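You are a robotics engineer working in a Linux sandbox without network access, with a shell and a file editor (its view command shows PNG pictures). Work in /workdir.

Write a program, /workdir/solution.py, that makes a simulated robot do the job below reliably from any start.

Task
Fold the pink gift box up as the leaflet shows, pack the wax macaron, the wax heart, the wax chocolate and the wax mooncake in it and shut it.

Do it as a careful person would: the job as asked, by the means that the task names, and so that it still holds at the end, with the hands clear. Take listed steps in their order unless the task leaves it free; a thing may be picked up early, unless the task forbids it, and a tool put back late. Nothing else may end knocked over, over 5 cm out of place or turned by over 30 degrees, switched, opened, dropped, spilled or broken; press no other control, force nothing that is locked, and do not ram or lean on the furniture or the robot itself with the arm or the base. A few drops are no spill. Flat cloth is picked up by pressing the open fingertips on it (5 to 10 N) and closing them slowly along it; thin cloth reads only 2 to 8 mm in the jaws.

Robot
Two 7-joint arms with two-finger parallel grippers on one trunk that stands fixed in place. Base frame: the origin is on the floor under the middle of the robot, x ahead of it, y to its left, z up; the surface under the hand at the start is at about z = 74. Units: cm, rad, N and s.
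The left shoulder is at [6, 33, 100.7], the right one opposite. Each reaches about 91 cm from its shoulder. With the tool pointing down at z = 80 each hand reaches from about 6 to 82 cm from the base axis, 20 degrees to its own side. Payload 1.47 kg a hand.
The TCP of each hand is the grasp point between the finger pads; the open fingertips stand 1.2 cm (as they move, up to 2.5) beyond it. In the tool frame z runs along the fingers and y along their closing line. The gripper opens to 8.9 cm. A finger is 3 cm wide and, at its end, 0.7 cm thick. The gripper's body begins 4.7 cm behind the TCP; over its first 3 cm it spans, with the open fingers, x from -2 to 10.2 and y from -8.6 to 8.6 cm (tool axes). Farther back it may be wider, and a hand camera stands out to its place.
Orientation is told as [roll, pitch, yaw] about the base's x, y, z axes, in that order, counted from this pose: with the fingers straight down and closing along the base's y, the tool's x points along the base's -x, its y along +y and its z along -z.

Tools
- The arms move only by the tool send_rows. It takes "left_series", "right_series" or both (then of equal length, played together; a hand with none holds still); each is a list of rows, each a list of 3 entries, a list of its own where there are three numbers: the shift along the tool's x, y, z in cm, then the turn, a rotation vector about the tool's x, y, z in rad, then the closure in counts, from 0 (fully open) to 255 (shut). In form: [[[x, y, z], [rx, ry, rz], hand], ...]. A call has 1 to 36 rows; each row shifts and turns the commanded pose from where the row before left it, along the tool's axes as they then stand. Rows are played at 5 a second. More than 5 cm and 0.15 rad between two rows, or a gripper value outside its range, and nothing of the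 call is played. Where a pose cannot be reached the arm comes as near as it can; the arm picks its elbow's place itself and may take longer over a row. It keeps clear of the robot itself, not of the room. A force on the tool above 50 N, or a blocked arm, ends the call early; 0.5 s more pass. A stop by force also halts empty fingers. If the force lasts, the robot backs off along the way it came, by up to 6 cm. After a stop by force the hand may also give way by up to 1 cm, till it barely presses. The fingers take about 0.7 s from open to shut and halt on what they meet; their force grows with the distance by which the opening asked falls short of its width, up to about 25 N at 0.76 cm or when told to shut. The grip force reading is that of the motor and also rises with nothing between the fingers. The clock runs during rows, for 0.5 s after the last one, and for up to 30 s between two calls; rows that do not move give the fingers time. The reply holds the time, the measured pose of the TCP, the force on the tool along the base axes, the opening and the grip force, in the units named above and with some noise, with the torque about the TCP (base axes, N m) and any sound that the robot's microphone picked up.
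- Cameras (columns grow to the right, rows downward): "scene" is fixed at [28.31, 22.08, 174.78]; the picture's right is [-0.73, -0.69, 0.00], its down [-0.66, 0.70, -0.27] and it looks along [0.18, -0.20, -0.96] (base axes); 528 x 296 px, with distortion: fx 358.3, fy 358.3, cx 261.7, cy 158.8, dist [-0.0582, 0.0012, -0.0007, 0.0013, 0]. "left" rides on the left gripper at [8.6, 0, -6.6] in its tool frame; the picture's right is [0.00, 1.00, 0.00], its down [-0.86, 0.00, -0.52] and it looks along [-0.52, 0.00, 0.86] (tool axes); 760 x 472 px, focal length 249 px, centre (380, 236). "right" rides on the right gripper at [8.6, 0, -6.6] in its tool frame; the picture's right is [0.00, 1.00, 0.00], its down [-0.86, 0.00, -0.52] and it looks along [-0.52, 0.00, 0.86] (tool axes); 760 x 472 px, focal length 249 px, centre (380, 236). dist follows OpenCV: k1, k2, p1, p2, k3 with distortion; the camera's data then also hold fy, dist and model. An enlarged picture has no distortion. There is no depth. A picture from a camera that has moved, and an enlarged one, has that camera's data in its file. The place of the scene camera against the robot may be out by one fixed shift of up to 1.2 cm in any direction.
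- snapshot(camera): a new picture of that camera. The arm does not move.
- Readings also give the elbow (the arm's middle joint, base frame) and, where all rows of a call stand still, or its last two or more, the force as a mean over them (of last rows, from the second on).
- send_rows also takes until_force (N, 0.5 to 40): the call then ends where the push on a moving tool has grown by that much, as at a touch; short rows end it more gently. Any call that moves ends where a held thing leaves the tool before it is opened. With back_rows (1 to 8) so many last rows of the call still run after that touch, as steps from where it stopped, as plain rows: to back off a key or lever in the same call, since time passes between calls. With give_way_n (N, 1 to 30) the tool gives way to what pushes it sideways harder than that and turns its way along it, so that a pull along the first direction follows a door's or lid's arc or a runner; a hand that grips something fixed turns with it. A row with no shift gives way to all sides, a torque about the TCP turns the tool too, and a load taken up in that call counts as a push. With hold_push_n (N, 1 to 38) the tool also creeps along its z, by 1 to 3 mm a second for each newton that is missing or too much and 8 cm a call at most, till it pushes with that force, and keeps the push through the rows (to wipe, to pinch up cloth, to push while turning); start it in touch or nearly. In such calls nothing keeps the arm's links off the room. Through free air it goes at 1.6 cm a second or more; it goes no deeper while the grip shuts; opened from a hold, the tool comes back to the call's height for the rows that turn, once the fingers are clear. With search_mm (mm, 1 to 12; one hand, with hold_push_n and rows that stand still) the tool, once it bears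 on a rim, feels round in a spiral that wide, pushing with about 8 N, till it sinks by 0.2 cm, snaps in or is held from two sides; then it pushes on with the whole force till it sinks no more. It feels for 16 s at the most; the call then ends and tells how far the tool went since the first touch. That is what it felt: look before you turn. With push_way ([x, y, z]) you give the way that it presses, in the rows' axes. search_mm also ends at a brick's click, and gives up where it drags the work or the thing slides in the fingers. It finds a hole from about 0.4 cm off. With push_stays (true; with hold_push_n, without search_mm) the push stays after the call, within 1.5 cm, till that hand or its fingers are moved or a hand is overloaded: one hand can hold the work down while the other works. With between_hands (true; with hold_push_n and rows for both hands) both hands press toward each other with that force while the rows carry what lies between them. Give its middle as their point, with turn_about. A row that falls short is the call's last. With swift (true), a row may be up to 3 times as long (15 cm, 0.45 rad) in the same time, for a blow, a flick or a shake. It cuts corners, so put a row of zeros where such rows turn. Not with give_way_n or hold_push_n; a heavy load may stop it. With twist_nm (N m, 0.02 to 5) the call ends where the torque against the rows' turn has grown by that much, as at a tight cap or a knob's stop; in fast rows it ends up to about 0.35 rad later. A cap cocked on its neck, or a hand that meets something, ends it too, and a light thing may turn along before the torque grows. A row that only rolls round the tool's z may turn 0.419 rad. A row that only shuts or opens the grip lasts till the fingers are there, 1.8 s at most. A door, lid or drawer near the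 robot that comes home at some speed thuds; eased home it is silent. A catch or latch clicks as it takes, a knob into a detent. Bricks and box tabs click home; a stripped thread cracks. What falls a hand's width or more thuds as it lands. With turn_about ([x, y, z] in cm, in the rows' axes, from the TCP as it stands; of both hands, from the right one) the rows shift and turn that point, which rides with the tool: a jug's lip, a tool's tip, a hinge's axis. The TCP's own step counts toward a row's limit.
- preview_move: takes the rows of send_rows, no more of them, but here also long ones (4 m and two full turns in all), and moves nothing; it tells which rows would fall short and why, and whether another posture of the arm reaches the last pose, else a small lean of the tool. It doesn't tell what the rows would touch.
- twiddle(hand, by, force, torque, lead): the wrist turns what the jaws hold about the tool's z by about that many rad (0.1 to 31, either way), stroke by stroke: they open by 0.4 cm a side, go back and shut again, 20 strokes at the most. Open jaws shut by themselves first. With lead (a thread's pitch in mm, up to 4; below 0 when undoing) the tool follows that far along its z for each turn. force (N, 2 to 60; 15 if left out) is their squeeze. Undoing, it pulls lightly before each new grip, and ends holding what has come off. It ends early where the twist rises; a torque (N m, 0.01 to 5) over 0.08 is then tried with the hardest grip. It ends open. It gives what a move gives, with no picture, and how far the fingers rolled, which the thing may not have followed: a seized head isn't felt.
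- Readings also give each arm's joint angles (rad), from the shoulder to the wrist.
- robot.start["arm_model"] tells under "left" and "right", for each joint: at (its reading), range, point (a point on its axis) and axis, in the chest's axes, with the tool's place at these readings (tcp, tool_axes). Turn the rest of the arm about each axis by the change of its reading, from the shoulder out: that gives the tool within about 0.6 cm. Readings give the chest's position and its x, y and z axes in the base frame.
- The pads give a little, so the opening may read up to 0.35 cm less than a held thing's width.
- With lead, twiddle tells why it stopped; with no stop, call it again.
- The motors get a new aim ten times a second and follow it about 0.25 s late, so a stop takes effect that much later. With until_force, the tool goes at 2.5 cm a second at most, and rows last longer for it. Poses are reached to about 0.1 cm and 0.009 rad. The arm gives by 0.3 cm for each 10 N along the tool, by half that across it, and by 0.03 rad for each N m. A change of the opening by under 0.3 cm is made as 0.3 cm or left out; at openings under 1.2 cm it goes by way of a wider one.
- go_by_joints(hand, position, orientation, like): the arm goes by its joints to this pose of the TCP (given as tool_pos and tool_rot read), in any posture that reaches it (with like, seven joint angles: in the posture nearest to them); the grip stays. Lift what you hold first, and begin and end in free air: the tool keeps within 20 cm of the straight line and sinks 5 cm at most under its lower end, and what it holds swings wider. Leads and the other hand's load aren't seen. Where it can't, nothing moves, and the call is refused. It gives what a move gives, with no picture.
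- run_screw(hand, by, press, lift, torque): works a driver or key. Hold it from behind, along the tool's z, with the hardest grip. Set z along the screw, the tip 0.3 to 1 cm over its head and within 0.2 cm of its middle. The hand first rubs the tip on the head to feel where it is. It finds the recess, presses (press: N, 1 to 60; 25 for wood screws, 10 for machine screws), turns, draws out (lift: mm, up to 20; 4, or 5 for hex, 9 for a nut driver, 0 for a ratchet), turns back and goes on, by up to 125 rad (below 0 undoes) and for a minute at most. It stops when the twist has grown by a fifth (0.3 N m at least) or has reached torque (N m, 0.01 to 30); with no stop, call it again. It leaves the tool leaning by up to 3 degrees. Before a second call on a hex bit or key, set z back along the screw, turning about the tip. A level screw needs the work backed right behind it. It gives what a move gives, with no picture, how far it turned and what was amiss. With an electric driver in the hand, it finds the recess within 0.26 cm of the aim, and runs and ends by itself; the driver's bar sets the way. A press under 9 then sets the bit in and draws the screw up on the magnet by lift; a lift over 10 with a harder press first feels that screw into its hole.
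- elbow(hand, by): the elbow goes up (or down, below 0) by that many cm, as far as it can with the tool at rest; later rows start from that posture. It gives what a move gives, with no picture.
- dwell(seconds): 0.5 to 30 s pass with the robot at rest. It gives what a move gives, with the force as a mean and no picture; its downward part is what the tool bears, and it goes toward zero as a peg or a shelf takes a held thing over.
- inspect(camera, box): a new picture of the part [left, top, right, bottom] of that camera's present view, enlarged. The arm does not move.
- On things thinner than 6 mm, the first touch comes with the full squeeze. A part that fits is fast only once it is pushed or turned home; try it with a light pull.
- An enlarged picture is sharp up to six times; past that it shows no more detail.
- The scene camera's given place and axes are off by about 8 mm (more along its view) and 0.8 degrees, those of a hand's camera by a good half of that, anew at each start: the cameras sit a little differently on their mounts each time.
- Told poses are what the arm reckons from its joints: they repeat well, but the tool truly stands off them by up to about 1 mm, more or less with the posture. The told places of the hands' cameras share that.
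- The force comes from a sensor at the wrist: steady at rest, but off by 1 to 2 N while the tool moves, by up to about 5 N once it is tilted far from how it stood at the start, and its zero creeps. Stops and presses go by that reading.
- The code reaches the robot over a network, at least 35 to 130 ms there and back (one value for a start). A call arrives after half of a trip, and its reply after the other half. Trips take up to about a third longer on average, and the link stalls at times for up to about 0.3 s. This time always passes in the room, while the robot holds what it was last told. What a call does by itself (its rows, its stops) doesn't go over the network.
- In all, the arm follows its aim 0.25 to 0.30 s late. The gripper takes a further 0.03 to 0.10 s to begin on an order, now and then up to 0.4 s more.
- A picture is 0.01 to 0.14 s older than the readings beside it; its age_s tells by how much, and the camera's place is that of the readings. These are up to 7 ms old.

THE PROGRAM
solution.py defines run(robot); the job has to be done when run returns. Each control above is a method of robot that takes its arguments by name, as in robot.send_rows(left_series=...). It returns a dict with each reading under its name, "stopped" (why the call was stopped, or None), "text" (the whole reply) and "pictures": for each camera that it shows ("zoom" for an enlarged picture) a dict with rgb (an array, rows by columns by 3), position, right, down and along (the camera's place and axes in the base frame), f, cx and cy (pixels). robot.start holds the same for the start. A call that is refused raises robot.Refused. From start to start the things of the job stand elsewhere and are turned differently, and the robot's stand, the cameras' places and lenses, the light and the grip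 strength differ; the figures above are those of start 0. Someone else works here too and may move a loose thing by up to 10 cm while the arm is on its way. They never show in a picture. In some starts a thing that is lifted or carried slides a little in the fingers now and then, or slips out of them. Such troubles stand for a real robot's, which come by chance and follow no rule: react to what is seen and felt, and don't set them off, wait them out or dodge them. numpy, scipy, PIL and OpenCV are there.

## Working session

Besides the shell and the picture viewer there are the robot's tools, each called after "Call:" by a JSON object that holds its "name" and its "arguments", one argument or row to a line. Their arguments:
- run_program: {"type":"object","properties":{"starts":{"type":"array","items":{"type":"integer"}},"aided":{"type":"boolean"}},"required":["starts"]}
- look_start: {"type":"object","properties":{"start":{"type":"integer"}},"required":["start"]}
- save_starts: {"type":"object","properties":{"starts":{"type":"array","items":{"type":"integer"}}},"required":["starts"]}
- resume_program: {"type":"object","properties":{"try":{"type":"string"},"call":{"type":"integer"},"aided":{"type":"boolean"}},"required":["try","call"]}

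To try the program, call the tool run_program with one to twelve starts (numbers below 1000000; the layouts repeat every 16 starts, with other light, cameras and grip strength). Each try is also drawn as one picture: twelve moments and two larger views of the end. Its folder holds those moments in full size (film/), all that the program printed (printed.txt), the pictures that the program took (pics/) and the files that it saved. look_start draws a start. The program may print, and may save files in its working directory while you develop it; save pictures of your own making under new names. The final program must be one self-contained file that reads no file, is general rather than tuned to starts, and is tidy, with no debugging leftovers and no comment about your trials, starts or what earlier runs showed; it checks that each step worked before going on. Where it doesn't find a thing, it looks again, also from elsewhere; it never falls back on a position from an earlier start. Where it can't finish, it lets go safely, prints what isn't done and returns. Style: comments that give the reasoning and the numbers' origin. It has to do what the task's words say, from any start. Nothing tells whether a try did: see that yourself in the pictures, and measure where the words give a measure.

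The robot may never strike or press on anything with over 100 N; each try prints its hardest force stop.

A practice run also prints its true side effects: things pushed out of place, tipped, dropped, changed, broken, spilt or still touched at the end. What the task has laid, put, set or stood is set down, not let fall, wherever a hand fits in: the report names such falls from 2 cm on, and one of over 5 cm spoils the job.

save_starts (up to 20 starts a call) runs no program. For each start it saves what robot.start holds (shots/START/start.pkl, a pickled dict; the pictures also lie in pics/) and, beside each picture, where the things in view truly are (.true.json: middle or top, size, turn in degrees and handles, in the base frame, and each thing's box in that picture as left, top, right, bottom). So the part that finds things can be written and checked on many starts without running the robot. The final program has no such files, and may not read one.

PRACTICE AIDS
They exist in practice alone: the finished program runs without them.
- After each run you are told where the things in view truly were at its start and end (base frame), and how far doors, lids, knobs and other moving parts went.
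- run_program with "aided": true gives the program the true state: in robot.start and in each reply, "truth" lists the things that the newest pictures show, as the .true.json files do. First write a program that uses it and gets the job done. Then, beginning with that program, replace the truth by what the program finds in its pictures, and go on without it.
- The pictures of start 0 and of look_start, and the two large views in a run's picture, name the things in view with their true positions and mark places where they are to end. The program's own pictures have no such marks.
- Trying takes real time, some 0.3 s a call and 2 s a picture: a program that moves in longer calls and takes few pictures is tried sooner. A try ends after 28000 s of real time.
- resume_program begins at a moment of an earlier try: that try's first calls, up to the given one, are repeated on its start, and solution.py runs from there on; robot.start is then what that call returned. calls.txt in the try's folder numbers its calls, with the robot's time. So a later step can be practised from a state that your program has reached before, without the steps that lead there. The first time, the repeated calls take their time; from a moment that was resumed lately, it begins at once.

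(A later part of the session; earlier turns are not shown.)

```bash
cd /workdir; cat src/f_bench.py
```

```text
# ---------------------------------------------------------------------------- looking, carrying

# Views of the whole table: TCP x, y, z, the camera's heading and the lean, for the left hand.
# The first of a pair shows the near edge and the blank, the second the table's two ends.
SURVEYS = (((46, 19, 98, 180, 10), (54, 24, 100, -90, 0)),
           ((44, 30, 104, 140, 0), (60, 17, 102, -50, 0)))
LEANS = (0, 12, -12, 24, -24, 34, -34)  # a leaning hand reaches farther


def gripper_outline(width):
    """The gripper's lowest corners, from the middle of its fingertips along the tool's axes."""
    half, tcp = width / 2, -beyond(width)
    knuckle = 5.1 + 0.39 * width
    rings = [((-1.55, 0, 1.55), (half + 0.3,), 0), ((-0.75, 0.75), (half + 1.25,), -1),
             ((-1.5, 1.5), (half + 2.5,), tcp - 2.5), ((-1.5, 1.5), (knuckle,), tcp - 4),
             ((-2, 3.7), (0, 2.5, 5.1), tcp - 4.7), ((7, 9, 10.8), (0, 2.2), tcp - 6),
             ((-5.7,), (0, 1.5), tcp - 7.5), ((-5, 5), (3.5,), -WRIST), ((0,), (6,), -WRIST)]
    return np.array([(x, s * y, z) for xs, ys, z in rings for x in xs for y in ys for s in (-1, 1)])


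class Grasp:
    """A way to take a sweet and to carry it: the camera's heading at both ends, and a lean."""

    def __init__(self, sweet, pick, put, lean):
        self.pick, self.put = pick, put
        # The lean is about the closing line, so both pads come equally low: to 0.35 cm.
        self.leant = aim(vec(sin(lean), 0, -cos(lean)), X)
        self.low = 0.35 + 1.55 * abs(sin(lean))
        self.aim_at(sweet)

    def aim_at(self, sweet):
        if sweet.name == "chocolate":  # square to its sides
            self.pick += (sweet.yaw - self.pick + 45) % 90 - 45
        self.place = sweet.middle(self.pick)
        self.width = sweet.width(self.pick + 90)
        self.opening = self.width + 1.8

    def pose(self, place, lift, share, width):
        """With the sweet's foot that high over a place, and that share of the turn made."""
        axes = turn(Z, self.pick + share * (self.put - self.pick)) @ self.leant
        return vec(*place, TABLE + self.low + lift) - axes[:, 2] * beyond(self.width), axes, width


class Bench(Rig):
    """What is known of the table and the sweets, and the means to move things about on it."""

    def __init__(self, robot):
        super().__init__(robot)
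        self.table, self.sweets = None, {}

    def overview(self, views):
        """Pictures from both hands, in mirrored poses (x, y, z, camera's heading, lean)."""
        pictures = []
        for x, y, z, camera, lean in views:
            for hand in self.hands:
                way = level(hand.side * camera)
                hand.rise(20)
                hand.swing((vec(x, hand.side * y, z), aim(way * sin(lean) - Z * cos(lean), way), 0.0))
            pictures += [self.picture(hand) for hand in self.hands]
        return pictures

    def survey(self):
        """Find the blank and the sweets, and map the table; look again for what is missing."""
        pictures, cameras = [], [hand.camera for hand in self.hands]
        for views in SURVEYS:
            pictures += self.overview(views)
            self.box = Box(55, 0, 180)
            self.box.search(pictures, 20, 48)
            self.box.fit(pictures, reach=1.5)
            self.box.fit(pictures, cameras=cameras)
            support = self.box.fit(pictures, cameras=cameras, reach=0.4)
            self.note_sweets(pictures)
            if support > 0.6 and len(self.sweets) == len(SIZES):
                self.table = Table(pictures, self.box, self.sweets.values())
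                return
        missing = [name for name in SIZES if name not in self.sweets] or ["blank"]
        raise Trouble("not found: " + ", ".join(missing))

    def note_sweets(self, pictures):
        """Keep up with the sweets that these pictures show, and tell which they are."""
        seen = {name: sweet for name in SIZES if (sweet := find_sweet(name, pictures))}
        self.sweets.update(seen)
        return seen

    def seek(self, name):
        for views in SURVEYS:
            if name in self.note_sweets(self.overview(views)):
                return
        raise Trouble(f"the {name} is nowhere to be seen")

    def look(self, hands, scans=()):
        """Fit the box to new pictures; each scan names creases and the angles to try for them."""
        pictures, box = [self.picture(hand) for hand in hands], self.box
        believed, scanned = dict(box.state), [name for creases, _ in scans for name in creases]
        best, most = None, 0.4  # a wrong fit finds a third of its edges at most
        for case in ("in place", "nudged", "moved"):
            box.state.update(believed)
            if case == "moved":
                box.search(pictures, 12, 24)
            if case != "in place":
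                box.fit(pictures, reach=1.5)
            for creases, options in scans:
                box.scan(pictures, creases, options)
            support = box.fit(pictures, scanned, reach=0.8)
            if support > most:
                best, most = dict(box.state), support + 0.05
            if support > 0.8:
                break
        box.state.update(best or believed)
        if not best:
            raise Trouble("the box is not to be made out")
        self.note_sweets(pictures)
        return pictures

    def stand_by(self, scans=()):
        """Hold both hands over the box, and look at it with both."""
        down = leaning(0, 0, -X)
        views = {self.left: (vec(0, -8, 12), down), self.right: (vec(0, 12, 12), down)}
        if self.box["back wall"] > 15 and self.box["lid"] < 75:
            # The lid stands up, and each camera sees the face of the wing across from it.
            views = {self.left: (vec(0, -4, 16), leaning(0, -25, X)), self.right: (vec(0, 17, 22), down)}
        for hand in sorted(self.hands, key=lambda h: -h.side * h.goal[1]):  # the inner one first
            hand.rise(views[hand][0][2] - 2)
            hand.travel(*views[hand])
        return self.look(self.hands, scans)

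    def step_aside(self, hand):
        place = vec(42, 30 * hand.side, TABLE + 26)
        if norm(hand.pose[0] - place) > 1:
            hand.rise(20)
            hand.swing((place, aim(-Z, X), 0.0))

    def other(self, hand):
        return self.left if hand is self.right else self.right

    def calibrate(self):
        """Find how the cameras sit, from close views of the flat blank in two headings each."""
        pictures = self.stand_by()
        self.left.travel(vec(2, -8, 15), leaning(0, 0, -Y))
        self.right.travel(vec(2, 14, 15), leaning(0, 0, Y))
        pictures += self.look(self.hands)
        for reach in (0.6, 0.3):
            self.box.fit(pictures, cameras=[hand.camera for hand in self.hands], reach=reach)

    # ------------------------------------------------------------------------ sliding the box

    def slide(self, goal):
        """Push the box along the table with two fingertips on its base.

        The pads grip the card three times as well as the table does, and at 16 N both bear.
        """
        hand = min(self.hands, key=lambda h: max(h.stretch(self.box.origin), h.stretch(goal.origin))
                   + 4 * h.side)
        self.step_aside(self.other(hand))
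        # Off the middle toward the lid, so that the finger in front clears the front wall.
        point = vec(np.clip(hand.stretch(self.box.origin) - REACH + 2, 0, 4), 2.5, 0)
        hand.travel(point + 12 * Z, leaning(0, 0, -X), OPEN)
        self.look([hand])
        hand.to(point + 1.5 * Z, leaning(0, 0, -X))
        hand.tare()
        if not hand.to(point - 0.5 * Z, step=0.25, until_force=3):
            raise Trouble("the fingers did not meet the base")
        pressed = hand.goal - 0.9 * Z
        hand.to(pressed)
        self.box.state.update({key: goal[key] for key in ("x", "y", "yaw")})
        hand.to(pressed, leaning(0, 0, -X), step=1)
        hand.by((pressed - hand.tip) * [1, 1, 0])  # make up for what the arm gave
        hand.rise(12)

    def swept(self, goal, outline):
        """Cells that the outline passes over as the box slides to the goal."""
        start, mask = self.box, 0
        for share in np.linspace(0, 1, 9):
            between = Box(*(start.origin + share * (goal.origin - start.origin))[:2],
                          start["yaw"] + share * wrap(goal["yaw"] - start["yaw"]))
            mask = mask | self.table.covered(between.to_world(outline))
        return mask > 0

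    def settle(self, goal, barred):
        """Take every sweet out of the barred cells and out of the box's way, then slide it."""
        for _ in range(10):
            off = self.box.origin - goal.origin
            placed = abs(off[0]) < 0.7 and abs(off[1]) < 1.2 and abs(wrap(self.box["yaw"] - 180)) < 4
            card = self.box.from_world(self.box.points(BLANK.panel, BLANK.point + BLANK.outward))
            keep_clear = barred if placed else barred | self.swept(goal, card)
            in_way = [sweet for sweet in self.sweets.values()
                      if self.table.read(keep_clear, sweet.outline).any()]
            if in_way:
                self.carry(in_way[0].name, barred=keep_clear)
            elif not placed:
                self.slide(goal)
            else:
                return
            self.stand_by()
        raise Trouble("the box could not be brought to a clear place")

    # ------------------------------------------------------------------------ carrying sweets

    def surroundings(self, sweet):
        return self.table.heights(self.box, [s for s in self.sweets.values() if s.name != sweet.name])

    def free_spot(self, hand, sweet, barred):
        """The nearest place outside the barred cells with room for the fingers all round."""
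        table, heights = self.table, self.surroundings(sweet)

        def lack(taken, wanted):
            return np.maximum(wanted - distance_transform_edt(~taken) * table.CELL, 0)

        cost = np.linalg.norm(table.points - sweet.centre, axis=2)
        cost += 100 * (lack(barred, 3.3) + lack(~table.on_top, 3) + lack(heights > 0.1, 3.3))
        cost += 4 * lack(heights > 1, 5.6) + 2 * lack(heights > 6, 9)
        cost += 10 * np.maximum(np.linalg.norm(table.points - hand.shoulder[:2], axis=2) - REACH, 0)
        cost += 5 * np.maximum(abs(table.points[..., 1]) - 38, 0)  # the room's wall is near there
        return table.points[np.unravel_index(cost.argmin(), cost.shape)]

    def route(self, hand, start, end, heights):
        """Places and lifts for a carry that stays just over what is beneath, and so falls little."""
        beneath = cv2.dilate(heights, disc(4.0))
        across = unit((end - start)[::-1] * [1, -1] + 1e-6)
        shares = np.linspace(0, 1, max(3, int(norm(end - start) / 1.5)))[:, None]
        routes = []
        for bulge in (0, -4, 4, -8, 8, -12, 12):
            places = start + shares * (end - start) + bulge * np.sin(np.pi * shares) * across
            lifts = np.pad(self.table.read(beneath, places), 1, "edge")
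            lifts = np.maximum(np.max([lifts[:-2], lifts[1:-1], lifts[2:]], 0) + 0.55, 1.0)
            cost = 0.1 * abs(bulge) + lifts.mean() + 5 * max(lifts.max() - 5, 0)
            cost += 20 * (1 - self.table.read(self.table.on_top, places - [1.5, 0]).mean())
            cost += 3 * max(max(map(hand.stretch, places)) - REACH, 0)
            routes.append((cost, places, lifts))
        return min(routes, key=lambda route: route[0])[1:]

    def plan_grasp(self, hand, sweet, spot, put):
        """The grasp with the most room for the gripper from start to end."""
        table, heights = self.table, self.surroundings(sweet)
        places, lifts = self.route(hand, sweet.centre, spot, heights)
        heights[table.points[..., 1] < min(-47, sweet.centre[1] - 8.5)] = 40  # the room's wall
        layers = [(cv2.dilate(heights, disc(0.4)), 10), (cv2.dilate(heights, disc(1.3)), 0.3)]
        tips = np.column_stack([np.vstack([sweet.centre, places, spot]), np.r_[0, lifts, 0.3]])
        shares = np.r_[0, np.linspace(0, 1, len(places)), 1]
        weights = np.r_[1, np.full(len(places), 2 / len(places)), 1]
        # The last joint turns the camera by 160 degrees at most from straight outward.
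        outward, oblong = hand.outward(sweet.centre), sweet.name == "chocolate"
        twists = wrap(sweet.yaw - outward + np.arange(0, 360, 90)) if oblong else np.arange(-160, 161, 10)
        puts = hand.outward(spot) + np.arange(-150, 151, 15) if put is None else [put]
        options = []
        for pick, put, lean in product(outward + twists[abs(twists) < 161], puts, LEANS):
            if len(puts) > 1 and abs(put - pick) > 100:
                continue
            grasp = Grasp(sweet, pick, put, lean)
            turns = np.exp(1j * np.radians(pick + shares * (put - pick)))[:, None]
            corners = np.vstack([gripper_outline(grasp.opening), -WRIST * Z]) @ grasp.leant.T
            flat = tips[:, :1] + 1j * tips[:, 1:2] + turns * (corners[:, 0] + 1j * corners[:, 1])
            over = tips[:, 2:] + grasp.low + corners[:, 2]
            cost = sum(price * weights @ np.clip(table.read(layer, np.dstack([flat.real, flat.imag]))
                                                 - over, 0, 2).sum(1) for layer, price in layers)
            stretch = abs(flat[:, -1] - complex(*hand.shoulder[:2]))
            inward = abs(flat[:, 0] - complex(*hand.shoulder[:2])) - stretch
            cost += 8 * max(stretch.max() - REACH, 0) + 0.08 * abs(lean) + 0.008 * abs(put - pick)
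            # Near the shoulder, a wrist that leans toward it would come straight and lock.
            cost += 3 * max((inward - 1.6 - 0.25 * np.maximum(stretch - 35, 0)).max(), 0)
            cost += 0.004 * abs(pick - outward) + 0.004 * abs(put - hand.outward(spot))
            if oblong:  # it only fits the box, and the fingers with it, along the front wall
                cost += 60 * abs(sin(sweet.yaw + put - pick - self.box["yaw"]))
            else:  # the narrowest way across is the one that does not twist out of the jaws
                cost += 2 * grasp.width
            options.append((cost, grasp))
        return min(options, key=lambda option: option[0])[1]

    def pick_up(self, hand, name, spot, put):
        """Grip a sweet, looking at it twice on the way down. Returns the grasp if that worked."""
        sweet = self.sweets[name]
        grasp = self.plan_grasp(hand, sweet, spot, put)
        hand.pad = np.zeros(3)
        hand.rise(12)
        hand.swing(grasp.pose(grasp.place, 12, 0, grasp.opening))
        for lift in (5, 0):
            if name not in self.note_sweets([self.picture(hand)]):
                self.seek(name)
                return None
            if norm(self.sweets[name].centre - sweet.centre) > 1.5:
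                return None  # it has been moved, so the plan no longer holds
            grasp.aim_at(self.sweets[name])
            on_card = 0.3 * (0 < self.table.read(self.surroundings(sweet), grasp.place) < 1)
            hand.go(grasp.pose(grasp.place, max(lift, 2.6), 0, grasp.opening))
        if hand.go(grasp.pose(grasp.place, on_card, 0, grasp.opening), step=0.6, until_force=5):
            if hand.tip[2] > grasp.low + 0.6:
                return None  # a finger came down on something
        if abs(hand.grip(0.0) - grasp.width) > 1.1:
            hand.grip(grasp.opening)
            return None
        return grasp

    def put_down(self, hand, name, grasp, spot):
        """Carry the gripped sweet low over the table and set it down by touch."""
        places, lifts = self.route(hand, grasp.place, spot, self.surroundings(self.sweets[name]))
        shares = np.linspace(0, 1, len(places))
        width = hand.read("width")
        self.carrier = hand
        try:
            hand.go(*[grasp.pose(*stop, 0.0) for stop in zip(places, lifts, shares)], step=1.6)
            if hand.read("width") > 2:
                width = hand.read("width")
                hand.go(grasp.pose(spot, -0.3, 1, 0.0), step=0.4, until_force=3)
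        except Trouble:
            if hand.read("width") > 2:  # still held, so the stop was not a slip
                self.lower_load()
        self.carrier = None
        hand.grip(width + 0.8)

    def lower_load(self):
        """Bring a held sweet straight down until it bears on something."""
        self.carrier.by(-Z * self.carrier.goal[2], step=0.4, until_force=3)

    def carry(self, name, barred=None, slot=None):
        """Take a sweet out of the barred cells, or lay it in a slot of the box."""
        for _ in range(7):
            sweet = self.sweets[name]
            if slot is None:
                hand = min(self.hands, key=lambda hand: hand.stretch(sweet.centre))
                spot, put = self.free_spot(hand, sweet, barred), None
            else:  # from the front, the camera away from the lid and the jaws along the wall
                hand, spot = self.left, self.box.to_world(slot)[:2]
                put = wrap(self.box["yaw"] - 90)
            self.step_aside(self.other(hand))
            grasp = self.pick_up(hand, name, spot, put)
            if grasp:
                self.put_down(hand, name, grasp, spot)
            hand.rise(9)
            if grasp:
                if slot is not None:  # from here the front wall hides nothing
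                    hand.to(vec(slot[0] / 2, 3, 13), leaning(0, 0, -Y), 0.0)
                if name not in self.note_sweets([self.picture(hand)]):
                    self.seek(name)
                if norm(self.sweets[name].centre - spot) < (1.2 if slot is not None else 2.5):
                    return
        raise Trouble(f"the {name} could not be carried to its place")
```

```bash
cd /workdir; cat src/g_fold.py src/i_job.py
```

```text
# ---------------------------------------------------------------------------- folding

# A crease springs back to about 0.6 of the angle at which it has been held for 15 s (to 0.5
# without the wait), so every panel is folded well past where it is to stand.
SETTING_TIME = 15
ENDS = {"far": -1, "near": 1}


class Arc:
    """Points about a crease of the base, in the upright plane through the middle of its panel."""

    def __init__(self, crease, out, length):
        self.crease, self.out, self.length = crease, out, length

    def __call__(self, more, angle, rise=0.0):
        """That much farther from the crease than the panel's edge is, and that much higher."""
        return self.crease + (self.length + more) * self.radial(angle) + rise * Z

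    def radial(self, angle):
        return self.out * cos(angle) + Z * sin(angle)


def hold_base(hand):
    """Press the base on the table with the hand leant far away, to leave the other its room."""
    point, lean = (vec(0, -1, 1.1), -33) if hand.side > 0 else (vec(0, 2.5, 1.1), 36)
    axes = leaning(0, lean, -hand.side * Y)
    hand.travel(point + vec(0, -4 * hand.side, 11), axes)
    hand.press(point, axes, 20)


def drag_up(bench, hand, arc, camera, push, stride):
    """Carry a flat panel's cut edge up on the pad by friction. Returns the angle reached.

    No finger gets under 0.3 cm of card, but a pad that presses on the cut edge, toward the
    crease, takes it along. The push is kept up by feel along the arc.
    """
    holder, out = bench.holder, arc.out
    hand.to(arc(0.6, 0, 2.5), leaning(*5 * out[:2], camera), 4.4)
    hand.tare()
    hand.to(arc(0.6, 0, -0.15), step=0.5)
    hand.to(arc(-0.5, 0, -0.15), step=0.25)
    gripping, reached = False, 0
    for _ in range(40):
        tip = hand.tip - arc.crease
        angle = heading((tip @ out, tip[2]))
        radial, force = arc.radial(angle), hand.force
        if (gripping and reached > 3 and force @ radial < 1.5) or tip @ radial < arc.length - 1.5:
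            break  # the edge has slid off the pad
        reached = angle
        if angle > 40:
            break
        lack = push * (1 if angle < 25 else 0.9) - force @ radial
        inward = np.clip(lack / 13, -0.2, 0.4)
        if gripping and lack < 2.5:
            step, inward = stride, inward + stride ** 2 / arc.length
        else:  # first take the fingertip's weight off the table
            step = 0 if gripping else 0.05 * np.clip(force[2] - 2, -2, 4)
            gripping |= lack < 1.2 and force[2] < 4.5
        shift = arc.radial(angle + 90) * step - radial * inward
        # The table's friction bears 4 N of the push, and the holding hand the rest.
        borne = -out * max(0, min(push, force @ out + 3) - 4)
        bench.move({hand: [hand.at(hand.goal + shift)], holder: [holder.trimmed(borne)]}, step=0.7)
    away = [arc(0.1, 0.9 * reached, 0.1), arc(0.8, 0.7 * reached, 0.3), arc(0.8, 0, 1.5)]
    bench.move({hand: list(map(hand.at, away)), holder: [holder.trimmed()]}, step=0.7)
    return reached


def lift_edge(bench, hand, arc, camera, push, stride):
    """Raise a panel that lies flat, and end with the pad's face behind its edge."""
    hand.pad = out = arc.out
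    # An edge that slips off early stays a little raised, which gives the next pass a better hold.
    if not any(drag_up(bench, hand, arc, camera, push, stride) > 36 for _ in range(4)):
        raise Trouble("the edge does not come up")
    hand.to(arc(0.7, 0, 1), leaning(*12 * out[:2], camera))
    hand.to(arc(0.4, 0, 0.2), step=0.7)
    touched, stride = False, min(arc.length / 4, 2.2)
    for _ in range(30):
        tip, felt = hand.tip - arc.crease, hand.force @ out
        if tip[2] > 0.55 * arc.length - 1.1 or (felt < 0.7 if touched else tip @ out < 0.7 * arc.length):
            break
        touched |= felt > 2
        inward = np.clip((0.65 * push - felt) / 15 + 0.12 * stride * touched, 0, 0.5 * stride)
        hand.by(0.28 * stride * touched * Z - inward * out)


def fold_sides(bench):
    """Leaflet step 2: both sides up."""
    box, hand = bench.box, bench.right
    hold_base(bench.left)
    for end, sign in ENDS.items():
        if box[end + " side"] > 66:
            continue
        hand.pad = np.zeros(3)
        hand.along([vec(0, 12, 12), vec(12 * sign, 3, 10)])
        bench.look([hand])
        arc = Arc(vec(7.65 * sign, 1, 0), sign * X, 3.95)
        if box[end + " side"] < 35:
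            lift_edge(bench, hand, arc, Y, 10, 0.4)
            hand.along([arc(0, 75, -0.8), arc(0, 90, -0.8), arc(0, 60, -0.8), arc(0.3, 35, -0.3),
                        arc(0.3, 20, 3)], step=0.8)
        # An open finger curls under a push on its back, so the rest is done with shut ones,
        # whose middle is 0.55 cm from their back.
        arc.crease = arc.crease + 0.55 * arc.out
        hand.pad = np.zeros(3)
        hand.to(arc(0.3, 20, 3), leaning(0, 0, Y), 0.0)
        # The ears meet the flat walls at 135 degrees; the side follows the finger to about 143.
        hand.along([arc(0.2, 20)] + [arc(0, angle, -0.7) for angle in range(36, 91, 6)]
                   + [arc(-0.7, angle, 0.15 - 0.15 * cos(angle)) for angle in (100, 112, 123, 135)])
        hand.along([arc(-0.7, angle, 0.28) for angle in (142, 149, 156)], step=0.25)
        bench.wait(SETTING_TIME)
        hand.along([arc(-0.75, angle, 0.2) for angle in (140, 125, 110, 95, 85)]
                   + [arc(-0.35, 75, -0.3), arc(0.65, 60, -0.3), arc(0.65, 60, 4)])
        box[end + " side"], box[end + " back ear"], box[end + " front ear"] = 85, -10, -10


def fold_ears(bench):
    """Leaflet step 3: all four ears in, each swept round by the hand on its own side."""
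    box = bench.box
    for hand, wall in ((bench.right, "back"), (bench.left, "front")):
        way = -hand.side
        due = [end for end in ENDS if box[f"{end} {wall} ear"] < 60]
        if not due:
            continue
        hand.travel(vec(0, 13 * way, 12), leaning(0, 0, way * Y))
        hold_base(bench.other(hand))
        for end in due:
            sign = ENDS[end]

            def behind(angle, gap=0.0, height=0.65):
                """Where the shut fingers touch the ear's back, 3.6 cm from its crease."""
                along = vec(-sign * sin(angle), way * cos(angle), 0)
                back = vec(sign * cos(angle), way * sin(angle), 0)
                bulk = max(abs(back) @ [0.55, 1.55, 0], abs(back) @ [1.25, 0.75, 0])  # pad or rib
                return vec(7.65 * sign, 5.6 * way, height) + 3.6 * along + (bulk + HALF + gap) * back

            hand.to(behind(0, 2.1, 7))
            bench.look([hand])
            hand.along([behind(0, 2.1, 7), behind(0, 2.1)]
                       + [behind(angle) for angle in (*range(0, 91, 10), 100, 114, 128, 142, 156)])
            # Below 80 degrees, an ear would sit on the rising wall and block it.
            bench.wait(SETTING_TIME / 3)
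            hand.along([behind(angle) for angle in np.linspace(156, 60, 8)]
                       + [behind(60, 0.5), behind(60, 0.5, 7), vec(0, 13 * way, 12)])
            box[f"{end} {wall} ear"] = 84
        bench.other(hand).rise(12)


def on_inner_wall(angle, reach):
    """A point on the back of the inner wall, turned that far over the upright front wall."""
    top = min(angle, 90)
    crease = vec(0, -5.9 + 0.7 * sin(top), 4.05 + 0.7 * cos(top))
    return crease + reach * vec(0, sin(angle), cos(angle)) + HALF * vec(0, -cos(angle), sin(angle))


def raise_front(bench):
    """Leaflet step 4: the front wall up."""
    hand, arc = bench.left, Arc(-5.9 * Y, -Y, 8.3)
    hand.travel(vec(0, -14, 10), leaning(0, 0, -X))
    hold_base(bench.right)
    bench.look([hand])
    # Its three panels buckle upward at 6 N.
    lift_edge(bench, hand, arc, -X, 6.5, 1.2)
    hand.along([arc(0, angle, -1) + 0.25 * min(1, 3 - angle / 30) * Y for angle in range(38, 91, 4)])
    # The same pad starts the two upper creases, which the jaws alone could not.
    hand.to(hand.goal, width=2.8)
    hand.along([on_inner_wall(angle, 2.9) for angle in (10, 20, 30, 40, 50, 60, 45, 30, 15)]
               + [vec(0, -8, 7.3), vec(0, -13.5, 10.3)])
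    bench.box["front wall"], bench.box["wall top"] = 47, 17


def roll_front(bench):
    """Leaflet step 5: the front wall rolled over the ears until its tabs click."""
    box, hand = bench.box, bench.left
    hand.travel(vec(0, -12, 12), leaning(0, 0, -Y))
    hold_base(bench.right)
    # Sides that lean out lift the ears' corners into the wall top's way, so set them upright.
    for sign in ENDS.values():
        hand.along([vec(11 * sign, -2, 10), vec(10.5 * sign, -2, 3)])
        hand.to(vec(8.45 * sign, -2, 3), step=0.5)
        hand.along([vec(10.5 * sign, -2, 3), vec(10.5 * sign, -2, 10)], step=1.5)
    box["far side"] = box["near side"] = 85
    hand.to(vec(0, -14, 11), leaning(0, 0, -X))
    bench.look([hand])
    # The inner finger brings the wall up again. Then the outer one keeps it upright, while
    # the inner one rolls the rest over it.
    arc = Arc(-5.9 * Y, -Y, 7.0)
    hand.pad = Y
    hand.to(arc(2.5, 40, 2), leaning(0, -48, -X), 2.5)
    hand.along([arc(2, 33), arc(0, 40), arc(0, 55), arc(0, 70)])
    hand.to(vec(0, -6, 6.8), width=5.0, step=1)
    for angle in (30, 45, 60, 75, 90, 105, 120, 130, 140):
        point = on_inner_wall(angle, 3)
        jaws = point - vec(0, -6.1, min(2.2, point[2]))
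        lean, width = (48, 5.0) if angle <= 60 else (heading(jaws[1:]), norm(jaws))
        hand.to(point, leaning(0, -lean, -X), width)
    # Pushed on its face, the inner wall would jam with its tabs on the base. Pushed on its
    # lower edge, just over the base, it lifts the wall top and carries them to their slots.
    for v, z in ((-2.9, 1.4), (-2.7, 1.0), (-2.7, 0.45), (-3.2, 0.45), (-3.7, 0.45), (-4.2, 0.45),
                 (-4.7, 0.45), (-5.2, 0.45), (-5.6, 0.45)):
        hand.to(vec(0, v, z), leaning(0, 0, -X), v + 6.1)
    hand.pad = np.zeros(3)
    shut = hand.read("width")
    for width in (1.25, 1.6, 2.4):
        hand.to(vec(0, -5.5, 0.45), width=width)
    if not 0.6 < shut < 1.3 or hand.read("finger_force") > 2.5:
        hand.to(vec(0, -6, 1), width=OPEN)
        raise Trouble("the tabs did not reach their slots")
    hand.by(5.5 * Z)
    box["front wall"] = box["wall top"] = box["inner wall"] = 90
    for end in ENDS:
        box[end + " side"] = box[end + " front ear"] = 89
    press_ridge(bench)


def press_ridge(bench):
    """Press the wall top level, which clicks the tabs home. Level, it is 4.2 cm high."""
    hand, holder = bench.left, bench.holder
    hand.press(vec(0, -5.55, 4.2), leaning(0, 0, -X), 30)
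    bench.holder = holder
    height = hand.tip[2]
    hand.by(2 * Z, step=0.4)
    if not 3.8 < height < 4.35:
        raise Trouble("the tabs did not go home")


# ---------------------------------------------------------------------------- the job

# The floor plan of the flat blank with the fingers that work round it.
FOLDING_ROOM = np.array([(u, v, 0) for u, v in mirrored(
    [(3, -17.8), (8.3, -15.3), (12.6, -10.8), (14.6, -4), (14.6, 5), (12.6, 10), (11.3, 20), (6.4, 24.8)])])
# Two rows that keep 0.6 cm or more from where the wings and the flap come down.
SLOTS = {"macaron": vec(-3.2, 2.7, 0), "heart": vec(3.2, 2.7, 0),
         "chocolate": vec(-3.0, -2.0, 0), "mooncake": vec(3.2, -1.9, 0)}


def choose_places(bench):
    """Where the box is to stand for the sides, for the front wall and for the lid."""
    table, options = bench.table, []
    for x, y in product(np.arange(44, 56, 0.25), (1.5, 0, -2, -4)):
        place, inset = Box(x, y, 180), x - table.edge
        # The near side is lifted from the table or from beyond its edge, but not from the
        # edge itself; and the base's middle has to be well on the table.
        cost = 20 * max(5 - inset, 0) + 20 * max(min(inset - 9.6, 14.2 - inset), 0)
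        cost += 10 * max(bench.right.stretch(place.to_world(vec(-15, 1, 0))) - REACH, 0)
        room = table.covered(place.to_world(np.vstack([FOLDING_ROOM, [(-17.5, -6, 0), (-17.5, 8, 0)]])))
        cost += 0.3 * np.sum(room * (table.clutter > 1.5))
        cost += 3 * sum(table.read(room, sweet.outline).any() for sweet in bench.sweets.values())
        cost += (y < 0) + (inset < 9) + 0.03 * abs(x - 50)
        options.append((cost, x, y))
    _, x, y = min(options)
    firm = max(x, table.edge + 9.3)  # the whole tray on the table, to bear the press on its wall
    # Farther to the right, the arm that reaches round the lid would come near the room's wall.
    return Box(x, y, 180), Box(firm, y, 180), Box(firm, max(y, 1), 180)


def lid_room(bench, place):
    """Where no sweet may lie once the lid is up, since the left hand then packs them all."""
    points = bench.table.points
    u, v = np.moveaxis((points - place.origin[:2]) @ place.axes[:2, :2], -1, 0)
    beyond_reach = np.linalg.norm(points - bench.left.shoulder[:2], axis=2) > REACH + 4.5
    return (v > 0) | ((abs(u) < 14.6) & (v > -7.8)) | ((abs(u) < 1.2) & (v > -16)) | beyond_reach


def clear_for_folding(bench, place):
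    bench.settle(place, bench.table.covered(place.to_world(FOLDING_ROOM)) > 0)


def clear_for_lid(bench, place):
    if bench.box["back wall"] < 15:  # a raised one is in the way of the fingers that slide the box
        bench.settle(place, lid_room(bench, place))


def pack(bench):
    for name, slot in SLOTS.items():
        if not is_packed(bench, name):
            bench.carry(name, slot=slot)


def is_packed(bench, name):
    """Within the wings and the flap, as last seen."""
    sweet = bench.sweets[name]
    u, v, _ = bench.box.from_world(vec(*sweet.centre, TABLE))
    return abs(u) < 4.6 and -2.9 < v < 4.0


def each(creases, top):
    """Scans of single creases over all the angles at which they may stand."""
    return [((crease,), [(angle,) for angle in range(-8, top, 4)]) for crease in creases]


def at_least(creases, angle):
    return lambda bench: min(bench.box[crease] for crease in creases) > angle


SIDES, WINGS = [end + " side" for end in ENDS], [end + " wing" for end in ENDS]
EARS = [f"{end} {wall} ear" for end in ENDS for wall in ("back", "front")]
# Panels that hang together are scanned together, over the shapes that they may be left in.
FRONT_SCAN = (("front wall", "wall top", "inner wall"),
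              [(angle, 0, 0) for angle in range(0, 31, 5)]
              + list(product(range(35, 71, 5), (15, 35, 55), (0, 20, 40, 60))) + [(90, 90, 90)])
BACK_SCAN = (("back wall", "lid"), list(product(range(0, 67, 6), range(-6, 37, 6))))
LID_SCAN = (("back wall", "lid", "flap"),
            [(np.interp(angle, [0, 40, 93], [42, 60, 87]), angle,
              np.interp(angle, [0, 60, 93], [38, 50, 86])) for angle in range(0, 94, 3)])

# Each step: its words, what is cleared first and for which of the box's places, the work,
# the creases to measure afterwards, and the check on what the pictures then show.
Step = namedtuple("Step", "words clear place work scans done")
STEPS = [
    Step("fold the sides up", clear_for_folding, 0, fold_sides, each(SIDES, 100),
         at_least(SIDES, 66)),
    Step("fold the ears in", clear_for_folding, 1, fold_ears, each(SIDES + EARS, 100),
         at_least(EARS, 60)),
    Step("raise the front wall", clear_for_folding, 1, raise_front, [FRONT_SCAN],
         at_least(["front wall"], 35)),
    Step("roll it over", clear_for_folding, 1, roll_front, [FRONT_SCAN],
         at_least(["front wall"], 82)),
    Step("raise the back wall", clear_for_lid, 2, raise_back_wall, [BACK_SCAN],
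         at_least(["back wall"], 30)),
    Step("fold the wings and the flap in", None, None, fold_lid_edges,
         [BACK_SCAN] + each(WINGS + ["flap"], 120),
         lambda bench: at_least(WINGS, 86)(bench) and bench.box["flap"] > 25),
    Step("pack the sweets", None, None, pack, (),
         lambda bench: all(is_packed(bench, name) for name in SLOTS)),
    Step("shut the lid", None, None, shut_lid, [LID_SCAN],
         lambda bench: bench.box["back wall"] + bench.box["lid"] > 172),
]


def let_go(bench):
    """Set down what is carried, loosen the jaws and draw both hands back along their fingers."""
    if bench.carrier and bench.carrier.read("width") > 2:
        bench.lower_load()
    bench.carrier = None
    if bench.holder:
        bench.holder.rise(bench.holder.goal[2] + 2.5)
    for hand in bench.hands:
        if hand.read("width") > 0.1:
            hand.grip(min(hand.read("width") + 1.5, OPEN))
    for hand in bench.hands:
        if hand.goal[2] < 16:
            hand.by(-6 * hand.pose[1][:, 2] @ bench.box.axes, step=1.5)


def do(bench, step, places):
    """Do a step until the pictures show that it has worked."""
    for _ in range(4):
        try:
            if step.clear:
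                step.clear(bench, places[step.place])
            step.work(bench)
            worked = True
        except Trouble as trouble:
            print("Trying again, since", trouble)
            let_go(bench)
            worked = False
        bench.stand_by(step.scans)
        if worked and step.done(bench):
            return
    raise Trouble("it did not work in four tries")


def run(robot):
    bench, due = Bench(robot), list(STEPS)
    try:
        bench.survey()
        places = choose_places(bench)
        clear_for_folding(bench, places[0])
        bench.calibrate()
        while due:
            do(bench, due[0], places)
            due.pop(0)
        print("The box is folded, packed and shut.")
    except Trouble as trouble:
        print(f"Stopped, since {trouble}. Not done: {'; '.join(step.words for step in due)}.")
        with suppress(Trouble):
            let_go(bench)
    for hand in bench.hands:
        with suppress(Trouble):
            bench.step_aside(hand)
```

```bash
cd /workdir; cat src/h_lid.py src/d_table.py
```

```text
# ---------------------------------------------------------------------------- the lid

FRONT_FOOT = vec(0, -6.05, 0)  # the tray tips about this edge


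def lid_frame(back_wall, lid=0.0, tip=0.0):
    """The lid crease's middle and the lid's axes (u, along it, off its inner face)."""
    crease = vec(0, 5.9, HALF) + turn(X, back_wall) @ vec(0, 3.9, 0)
    return FRONT_FOOT + turn(X, tip) @ (crease - FRONT_FOOT), turn(X, tip + back_wall + lid)


def pinch_front(bench):
    """Hold the tray by its double front wall, which is 1 cm thick."""
    hand = bench.left
    hand.travel(vec(0, -5.5, 12), leaning(0, 0, -X), 3.0)
    bench.look([hand])
    hand.along([vec(0, -5.5, 6), vec(0, -5.5, 1.8)])
    if not 0.6 < hand.grip(0.0) < 1.4:
        raise Trouble("the front wall is not in the jaws")


def raise_back_wall(bench):
    """Leaflet step 6: the back wall up, with the lid.

    A push on the lid's far edge only bends the lid's own crease. So the tray is tipped until
    the lid stands in the air, and the other hand takes it by its faces and turns it.
    """
    left, right = bench.hands
    most = 35

    def tray(tip):
        place = FRONT_FOOT + turn(X, tip) @ (vec(0, -5.5, 1.8) - FRONT_FOOT)
        return left.at(place, turn(X, tip) @ leaning(0, 0, -X))

    def on_lid(angle, tip, along=8.8, width=None):
        crease, axes = lid_frame(angle, 0, tip)
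        return right.at(crease + along * axes[:, 1], axes @ aim(-Y, -X), width)

    start = max(bench.box["back wall"], 0)
    most = max(most - start, 0)
    right.travel(vec(2, 20, 24), leaning(0, 0, -X))
    pinch_front(bench)
    right.swing(on_lid(start, most, 17, 5.0))
    left.go(*map(tray, np.linspace(0, most, 8)))
    right.go(on_lid(start, most))
    if not 0.1 < right.grip(0.0) < 0.7:
        raise Trouble("the lid is not in the jaws")
    angles = np.linspace(start, 90, 19)
    tips = np.maximum(most - 0.78 * (angles - start), 0)
    bench.move({left: list(map(tray, tips)), right: list(map(on_lid, angles, tips))})
    bench.wait(SETTING_TIME)
    right.go(*[on_lid(angle, 0) for angle in range(85, 54, -5)])
    right.grip(4.0)
    right.go(on_lid(53, 0, 17))
    bench.box["back wall"] = 46
    left.grip(3.0)


def fold_wing(bench, sign):
    """Roll a wing up between the pads, then sweep it on and squeeze it against the lid."""
    hand, rest, lid = bench.right, bench.box["back wall"], bench.box["lid"]
    held = rest + 11  # the lid is lifted off its rest, so that it follows the hand without play

    def on_wing(angle, back_wall, along=7.6, width=None):
        crease, axes = lid_frame(back_wall, lid)
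        out = vec(sign * cos(angle), 0, sin(angle))
        fingers = -cos(10) * Y - sin(10) * out
        point = vec(7.25 * sign, 7.6, 0) + 2.3 * out - fingers * (along - 7.6)
        return hand.at(crease + axes @ point, axes @ aim(fingers, -sign * out), width)

    def astride(back_wall, inset, slant, width, along=7.6):
        """One pad's edge under the lid, `inset` from the wing's crease; the other over it."""
        crease, axes = lid_frame(back_wall, lid)
        across = vec(sign * sin(slant), 0, cos(slant))
        aside = vec(sign * cos(slant), 0, -sin(slant))
        point = vec(sign * (7.25 - inset), along, -HALF) + across * width / 2 + 1.4 * aside
        return hand.at(crease + axes @ point, axes @ aim(-Y, -sign * aside), width)

    def sweep(angle):
        """The upper pad on the wing's back, 2.2 cm from its crease."""
        jaws = 2.2 * level(angle) + HALF * level(angle - 90) + vec(1.7, HALF, 0)
        return astride(held, 1.7, 90 - heading(jaws), norm(jaws))

    name = "near wing" if sign > 0 else "far wing"
    if bench.box[name] < 45:
        start = max(bench.box[name], 0)
        hand.swing(on_wing(start, rest, 17, 5.5))
        hand.go(on_wing(start, rest))
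        if not 0.1 < hand.grip(0.0) < 0.7:
            raise Trouble("the wing is not in the jaws")
        hand.go(*[on_wing(angle, held) for angle in np.linspace(start, 116, 15)])
        bench.wait(SETTING_TIME)
        hand.go(*[on_wing(angle, held) for angle in (100, 90, 80, 70)], on_wing(70, rest + 3))
        hand.grip(3.0)
        hand.go(on_wing(70, rest + 3, 15))
        hand.go(astride(rest - 8, 1.7, 50, 7.0, 15.5))
    else:
        hand.swing(astride(rest - 8, 1.7, 50, 7.0, 17))
    hand.go(astride(rest - 8, 1.7, 50, 7.0), astride(held, 1.7, 50, 7.0))
    for angles in ((55, 70, 85, 85), (100, 115, 130, 130)):
        hand.go(*map(sweep, angles), step=0.7)
    hand.go(astride(held, 2.2, 0, 2.1), astride(held, 3.7, 0, 2.1), step=0.5)
    hand.go(*[astride(held, 3.7, 0, width) for width in (1.6, 1.25, 1.25)])  # to 165 degrees
    bench.wait(SETTING_TIME)
    hand.go(astride(held, 3.5, 0, 2.0), astride(held, 3, 0, 3.0), astride(held, 2.5, 0, 4.5),
            astride(rest - 3, 2.5, 0, 6.0), astride(rest - 3, 2.5, 0, 6.0, 16))
    bench.box[name] = 97


def fold_flap(bench):
    """Crease the flap only part of the way: its spring against the front wall keeps the lid shut."""
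    hand, rest, lid = bench.right, bench.box["back wall"], bench.box["lid"]
    low, top, start = rest - 7, 70, max(bench.box["flap"], 0)

    def on_flap(angle, back_wall, along=0.55, width=None):
        crease, axes = lid_frame(back_wall, lid)
        flap = axes @ turn(X, angle)
        return hand.at(crease + 10.85 * axes[:, 1] + along * flap[:, 1], flap @ aim(-Y, -X), width)

    hand.swing(on_flap(start, rest, 6, 6.0))
    hand.go(on_flap(start, rest))
    if not 0.1 < hand.grip(0.0) < 0.7:
        raise Trouble("the flap is not in the jaws")
    hand.go(*map(on_flap, np.linspace(start, top, 11), np.linspace(rest, low, 11)))
    bench.wait(SETTING_TIME)
    hand.go(*[on_flap(angle, low + 2) for angle in (60, 52, 44)])
    hand.grip(4.0)
    hand.go(on_flap(44, low + 2, 8))
    bench.box["flap"], bench.box["back wall"] = 38, rest - 5


def fold_lid_edges(bench):
    """Leaflet step 7: the lid's two wings and its flap in."""
    bench.right.travel(vec(2, 22, 24), leaning(0, 0, -X))
    pinch_front(bench)
    bench.left.by(-0.5 * Z)  # about 8 N on the table, against the other hand's twisting
    for end in ("near", "far"):
        if bench.box[end + " wing"] < 86:
            fold_wing(bench, ENDS[end])
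    if bench.box["flap"] < 25:
        fold_flap(bench)
    bench.left.by(0.5 * Z)
    bench.left.grip(3.0)


def shut_lid(bench):
    """Leaflet step 8: the lid down, with its flap tucked inside the front wall."""
    left, right = bench.hands
    box, behind = bench.box, leaning(0, 35, -X)

    def on_lid(back_wall, lid, along, gap):
        crease, axes = lid_frame(back_wall, lid)
        return crease + axes @ vec(-1, along, -HALF - gap)

    left.travel(vec(1, -10, 12), leaning(0, -20, -Y))
    left.press(vec(1, -6.3, 4.1), leaning(0, -20, -Y), 15)
    right.rise(22)
    right.travel(vec(-1, 28, 18), behind)
    # The fingers' back raises the lid by its end, and then their tip brings it over.
    right.along([vec(-1, 24, 6)]
                + [on_lid(angle, 0, 10.85, 0) + vec(0, 0.2, -1) for angle in range(25, 91, 5)]
                + [on_lid(90, angle, 9.5 - angle / 16, 0.4) for angle in range(10, 51, 4)])
    # Opened, one finger lies on the lid and the other behind the back wall. So this hand
    # alone keeps the lid down and bears the push on the flap, and the other is free.
    right.pad = -Y
    right.go(*[right.at(on_lid(90, 50, along, -0.12), width=width)
               for along, width in ((5, 0.0), (4, 0.0), (4, 1.5), (4, 3.0), (4, 4.4), (4, 4.4))])
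    bench.holder = None
    left.along([left.goal + vec(0, -0.3, 1.2), vec(1, -11, 7)])
    right.along([on_lid(90, angle, 3.9, -0.12) - shove * Y
                 for angle, shove in ((55, 0), (60, 0), (65, 0.2), (67, 0.4))])
    box["x"], box["y"] = box.to_world(-0.45 * Y)[:2]  # the box now bears on the rear finger
    wanted = right.goal

    def step(edge, lean=0):
        """Move the thin edge of the left fingers, while the right ones are kept where wanted."""
        axes = leaning(0, -lean, -Y)
        hold = right.goal + np.clip(wanted - right.tip, -0.3, 0.3) * [0, 0.8, 0.8]
        bench.move({left: [left.at(edge + 1.55 * axes[:, 0], axes)], right: [right.at(hold)]})

    step(vec(1, -8.85, 5.8))
    hinge = on_lid(90, 66, 10.85, -HALF) * [0, 1, 1] + vec(1, 0.05, 0)
    for angle in (15, 28, 40, 52, 62, 72, 80):
        edge = hinge - 3.15 * vec(0, cos(angle), sin(angle)) - 1.6 * Z
        edge[2] = max(edge[2], 4.55)  # just over the wall top
        step(edge)
    # The flap's tip is now inside the wall. Lower it in, while the finger leans out of the way.
    for lean in (5, 9, 13, 16, 18):
        wanted = wanted + vec(0, -0.04, -0.17)
        step(edge - 0.008 * lean * Y, lean)
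        step(edge - 0.008 * lean * Y, lean)
    left.by(vec(0, -3, 0.5))
    for _ in range(5):
        wanted[2] = max(wanted[2] - 0.25, 4.0)
        step(vec(1, -8, 5.5), 18)
    right.by(vec(0, 1.5, 3))
    box.state.update({"back wall": 87, "lid": 93, "flap": 86, "far wing": 93, "near wing": 93})
    # Gripping and pushing have tilted the wall top a little; press it level again.
    right.rise(12)
    bench.step_aside(right)
    left.to(vec(0, -5.6, 8), leaning(0, 0, -X))
    bench.look([left])
    press_ridge(bench)


# ---------------------------------------------------------------------------- the sweets

SIZES = {  # sides of the smallest rectangle round each, and its height; in the task's order
    "macaron": (4.2, 4.1, 2.0), "heart": (3.9, 3.7, 1.8),
    "chocolate": (4.8, 3.2, 1.7), "mooncake": (4.1, 4.0, 1.9),
}


def wax_mask(name, picture):
    """Pixels in that sweet's colour. The limits lie half way to the table's and the card's."""
    red, blue, light = picture.red, picture.blue, picture.light
    if name == "macaron":  # green: red -0.34, blue -0.45
        return (red < -0.14) & (blue < -0.2)
    if name == "heart":  # red: red 0.93, blue 0.08
        return (red > 0.68) & (blue > -0.25)
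    if name == "chocolate":  # brown: red 0.41, blue -0.26, light -1.13
        return (red > 0.22) & (blue < -0.13) & (light < -0.6)
    return (red > 0.12) & (blue < -0.45)  # yellow: red 0.30, blue -0.78


class Sweet:
    """A sweet's outline on the table, as one picture shows it."""

    def __init__(self, name, outline):
        self.name, self.outline, self.height = name, outline, SIZES[name][2]
        _, sides, angle = cv2.minAreaRect(np.float32(outline))
        moments = cv2.moments(np.float32(outline))
        self.centre = vec(moments["m10"], moments["m01"]) / moments["m00"]
        self.yaw = angle + 90 * (sides[1] > sides[0])
        self.misfit = abs(vec(max(sides), min(sides)) - SIZES[name][:2]).max()

    def width(self, angle):
        return np.ptp(self.outline @ vec(cos(angle), sin(angle)))

    def middle(self, angle):
        """The middle of its extent along and across a direction."""
        axes = turn(Z, angle)[:2, :2]
        extent = self.outline @ axes
        return axes @ (extent.max(0) + extent.min(0)) / 2


def find_sweet(name, pictures):
    """The best sighting of a sweet, or None. Colour, size and a plain surround must agree."""
    best, least = None, np.inf
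    for picture in pictures:
        mask = cv2.morphologyEx(np.uint8(wax_mask(name, picture)), cv2.MORPH_OPEN, np.ones((3, 3)))
        mask = cv2.dilate(mask, np.ones((3, 3)))  # the blurred rim belongs to the sweet too
        for contour in cv2.findContours(mask, cv2.RETR_EXTERNAL, cv2.CHAIN_APPROX_NONE)[0]:
            hull = cv2.convexHull(contour)
            if cv2.contourArea(contour) < max(120, 0.75 * cv2.contourArea(hull)):
                continue
            hull = hull[:, 0].astype(float)
            if not picture.shows(hull, 3).all():
                continue
            # The silhouette spans both the foot and the top, so the outline is what its
            # shadows on those two levels have in common.
            foot, top = (np.float32(picture.ground(hull, share * SIZES[name][2]))
                         for share in (0.1, 0.9))
            area, outline = cv2.intersectConvexConvex(foot, top)
            if not 6 < area < 25:
                continue
            sweet = Sweet(name, outline[:, 0].astype(float))
            ring = hull.mean(0) + 1.3 * (contour[:, 0] - hull.mean(0))
            plain = picture.read(np.maximum(picture.bare, picture.pink), ring).mean()
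            distance = norm(picture.place - vec(*sweet.centre, TABLE))
            doubt = sweet.misfit + distance / 25 + (1 - plain)
            if sweet.misfit < 0.75 and plain > 0.55 and distance < 55 and doubt < least:
                best, least = sweet, doubt
    return best


# ---------------------------------------------------------------------------- the table

def disc(radius):
    size = 2 * round(radius / Table.CELL) + 1
    return cv2.getStructuringElement(cv2.MORPH_ELLIPSE, (size, size))


class Table:
    """A map of the table top: its near edge, and how high the things that stand on it reach."""

    CELL, CORNER, SHAPE = 0.4, vec(16, -60), (200, 300)

    def __init__(self, pictures, box, sweets):
        self.points = self.CORNER + self.CELL * np.moveaxis(np.indices(self.SHAPE), 0, -1)
        self.edge = self.near_edge(pictures)
        self.on_top = self.points[..., 0] > self.edge + 1
        # Space is empty wherever some picture sees bare table through it. The box and the
        # sweets are left out, since they move.
        outlines = [box.points(BLANK.panel, BLANK.point)] + [s.outline for s in sweets]
        known = cv2.dilate(np.max([self.covered(o) for o in outlines], 0), disc(1.2))
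        filled = self.on_top & (known == 0)
        self.clutter = np.zeros(self.SHAPE, np.float32)
        views = [(p, cv2.erode(p.bare, np.ones((3, 3)))) for p in pictures]
        for height in np.arange(0, 26, 0.5):
            points = np.column_stack([self.points[filled], np.full(filled.sum(), TABLE + height)])
            filled[filled] = np.max([p.read(bare, p.project(points)) for p, bare in views], 0) < 0.5
            if height == 0:  # specks of grain and slivers along outlines are no things
                filled = cv2.morphologyEx(np.uint8(filled), cv2.MORPH_OPEN, disc(0.8)) > 0
            self.clutter += 0.5 * filled

    @staticmethod
    def near_edge(pictures):
        """The x at which the warm-coloured floor gives way to the grey top."""
        xs = np.arange(20, 60, 0.25)
        points = np.stack(np.meshgrid(xs, np.arange(-40, 40, 0.5), TABLE, indexing="ij"), -1)
        steps = 0
        for picture in pictures:
            pixels = picture.project(points[:, :, 0])
            warmth = picture.read(picture.red - picture.blue, pixels)
            clear = picture.shows(pixels) & (picture.read(picture.pink + picture.finger, pixels) < 0.5)
            step = np.clip(warmth[:-4] - warmth[4:], -0.05, 0.05) * clear[:-4]
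            steps = steps + (step * picture.read(picture.bare, pixels[4:])).sum(1)
        return xs[2:-2][np.argmax(steps)]

    def cells(self, points):
        cells = np.round((points[..., :2] - self.CORNER) / self.CELL).astype(np.int32)
        return np.clip(cells, 0, np.array(self.SHAPE, np.int32) - 1)

    def read(self, layer, points):
        return layer[tuple(np.moveaxis(self.cells(points), -1, 0))]

    def covered(self, points):
        """Mask of the cells inside the convex hull of the points."""
        hull = cv2.convexHull(np.ascontiguousarray(self.cells(points)[:, ::-1]))
        return cv2.fillConvexPoly(np.zeros(self.SHAPE, np.uint8), hull, 1)

    def heights(self, box, sweets):
        """How high things reach in each cell, with the box and these sweets put in."""
        heights = self.clutter.copy()
        for sweet in sweets:
            heights = np.maximum(heights, self.covered(sweet.outline) * np.float32(sweet.height + 0.3))
        flat = np.mgrid[-12:12:0.25, -15:24:0.25].reshape(2, -1).T
        flat = flat[BLANK.panel_at(flat) >= 0]
        card = box.points(BLANK.panel_at(flat), flat)
        np.maximum.at(heights, tuple(self.cells(card).T), card[:, 2] + HALF - TABLE)
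        return heights
```

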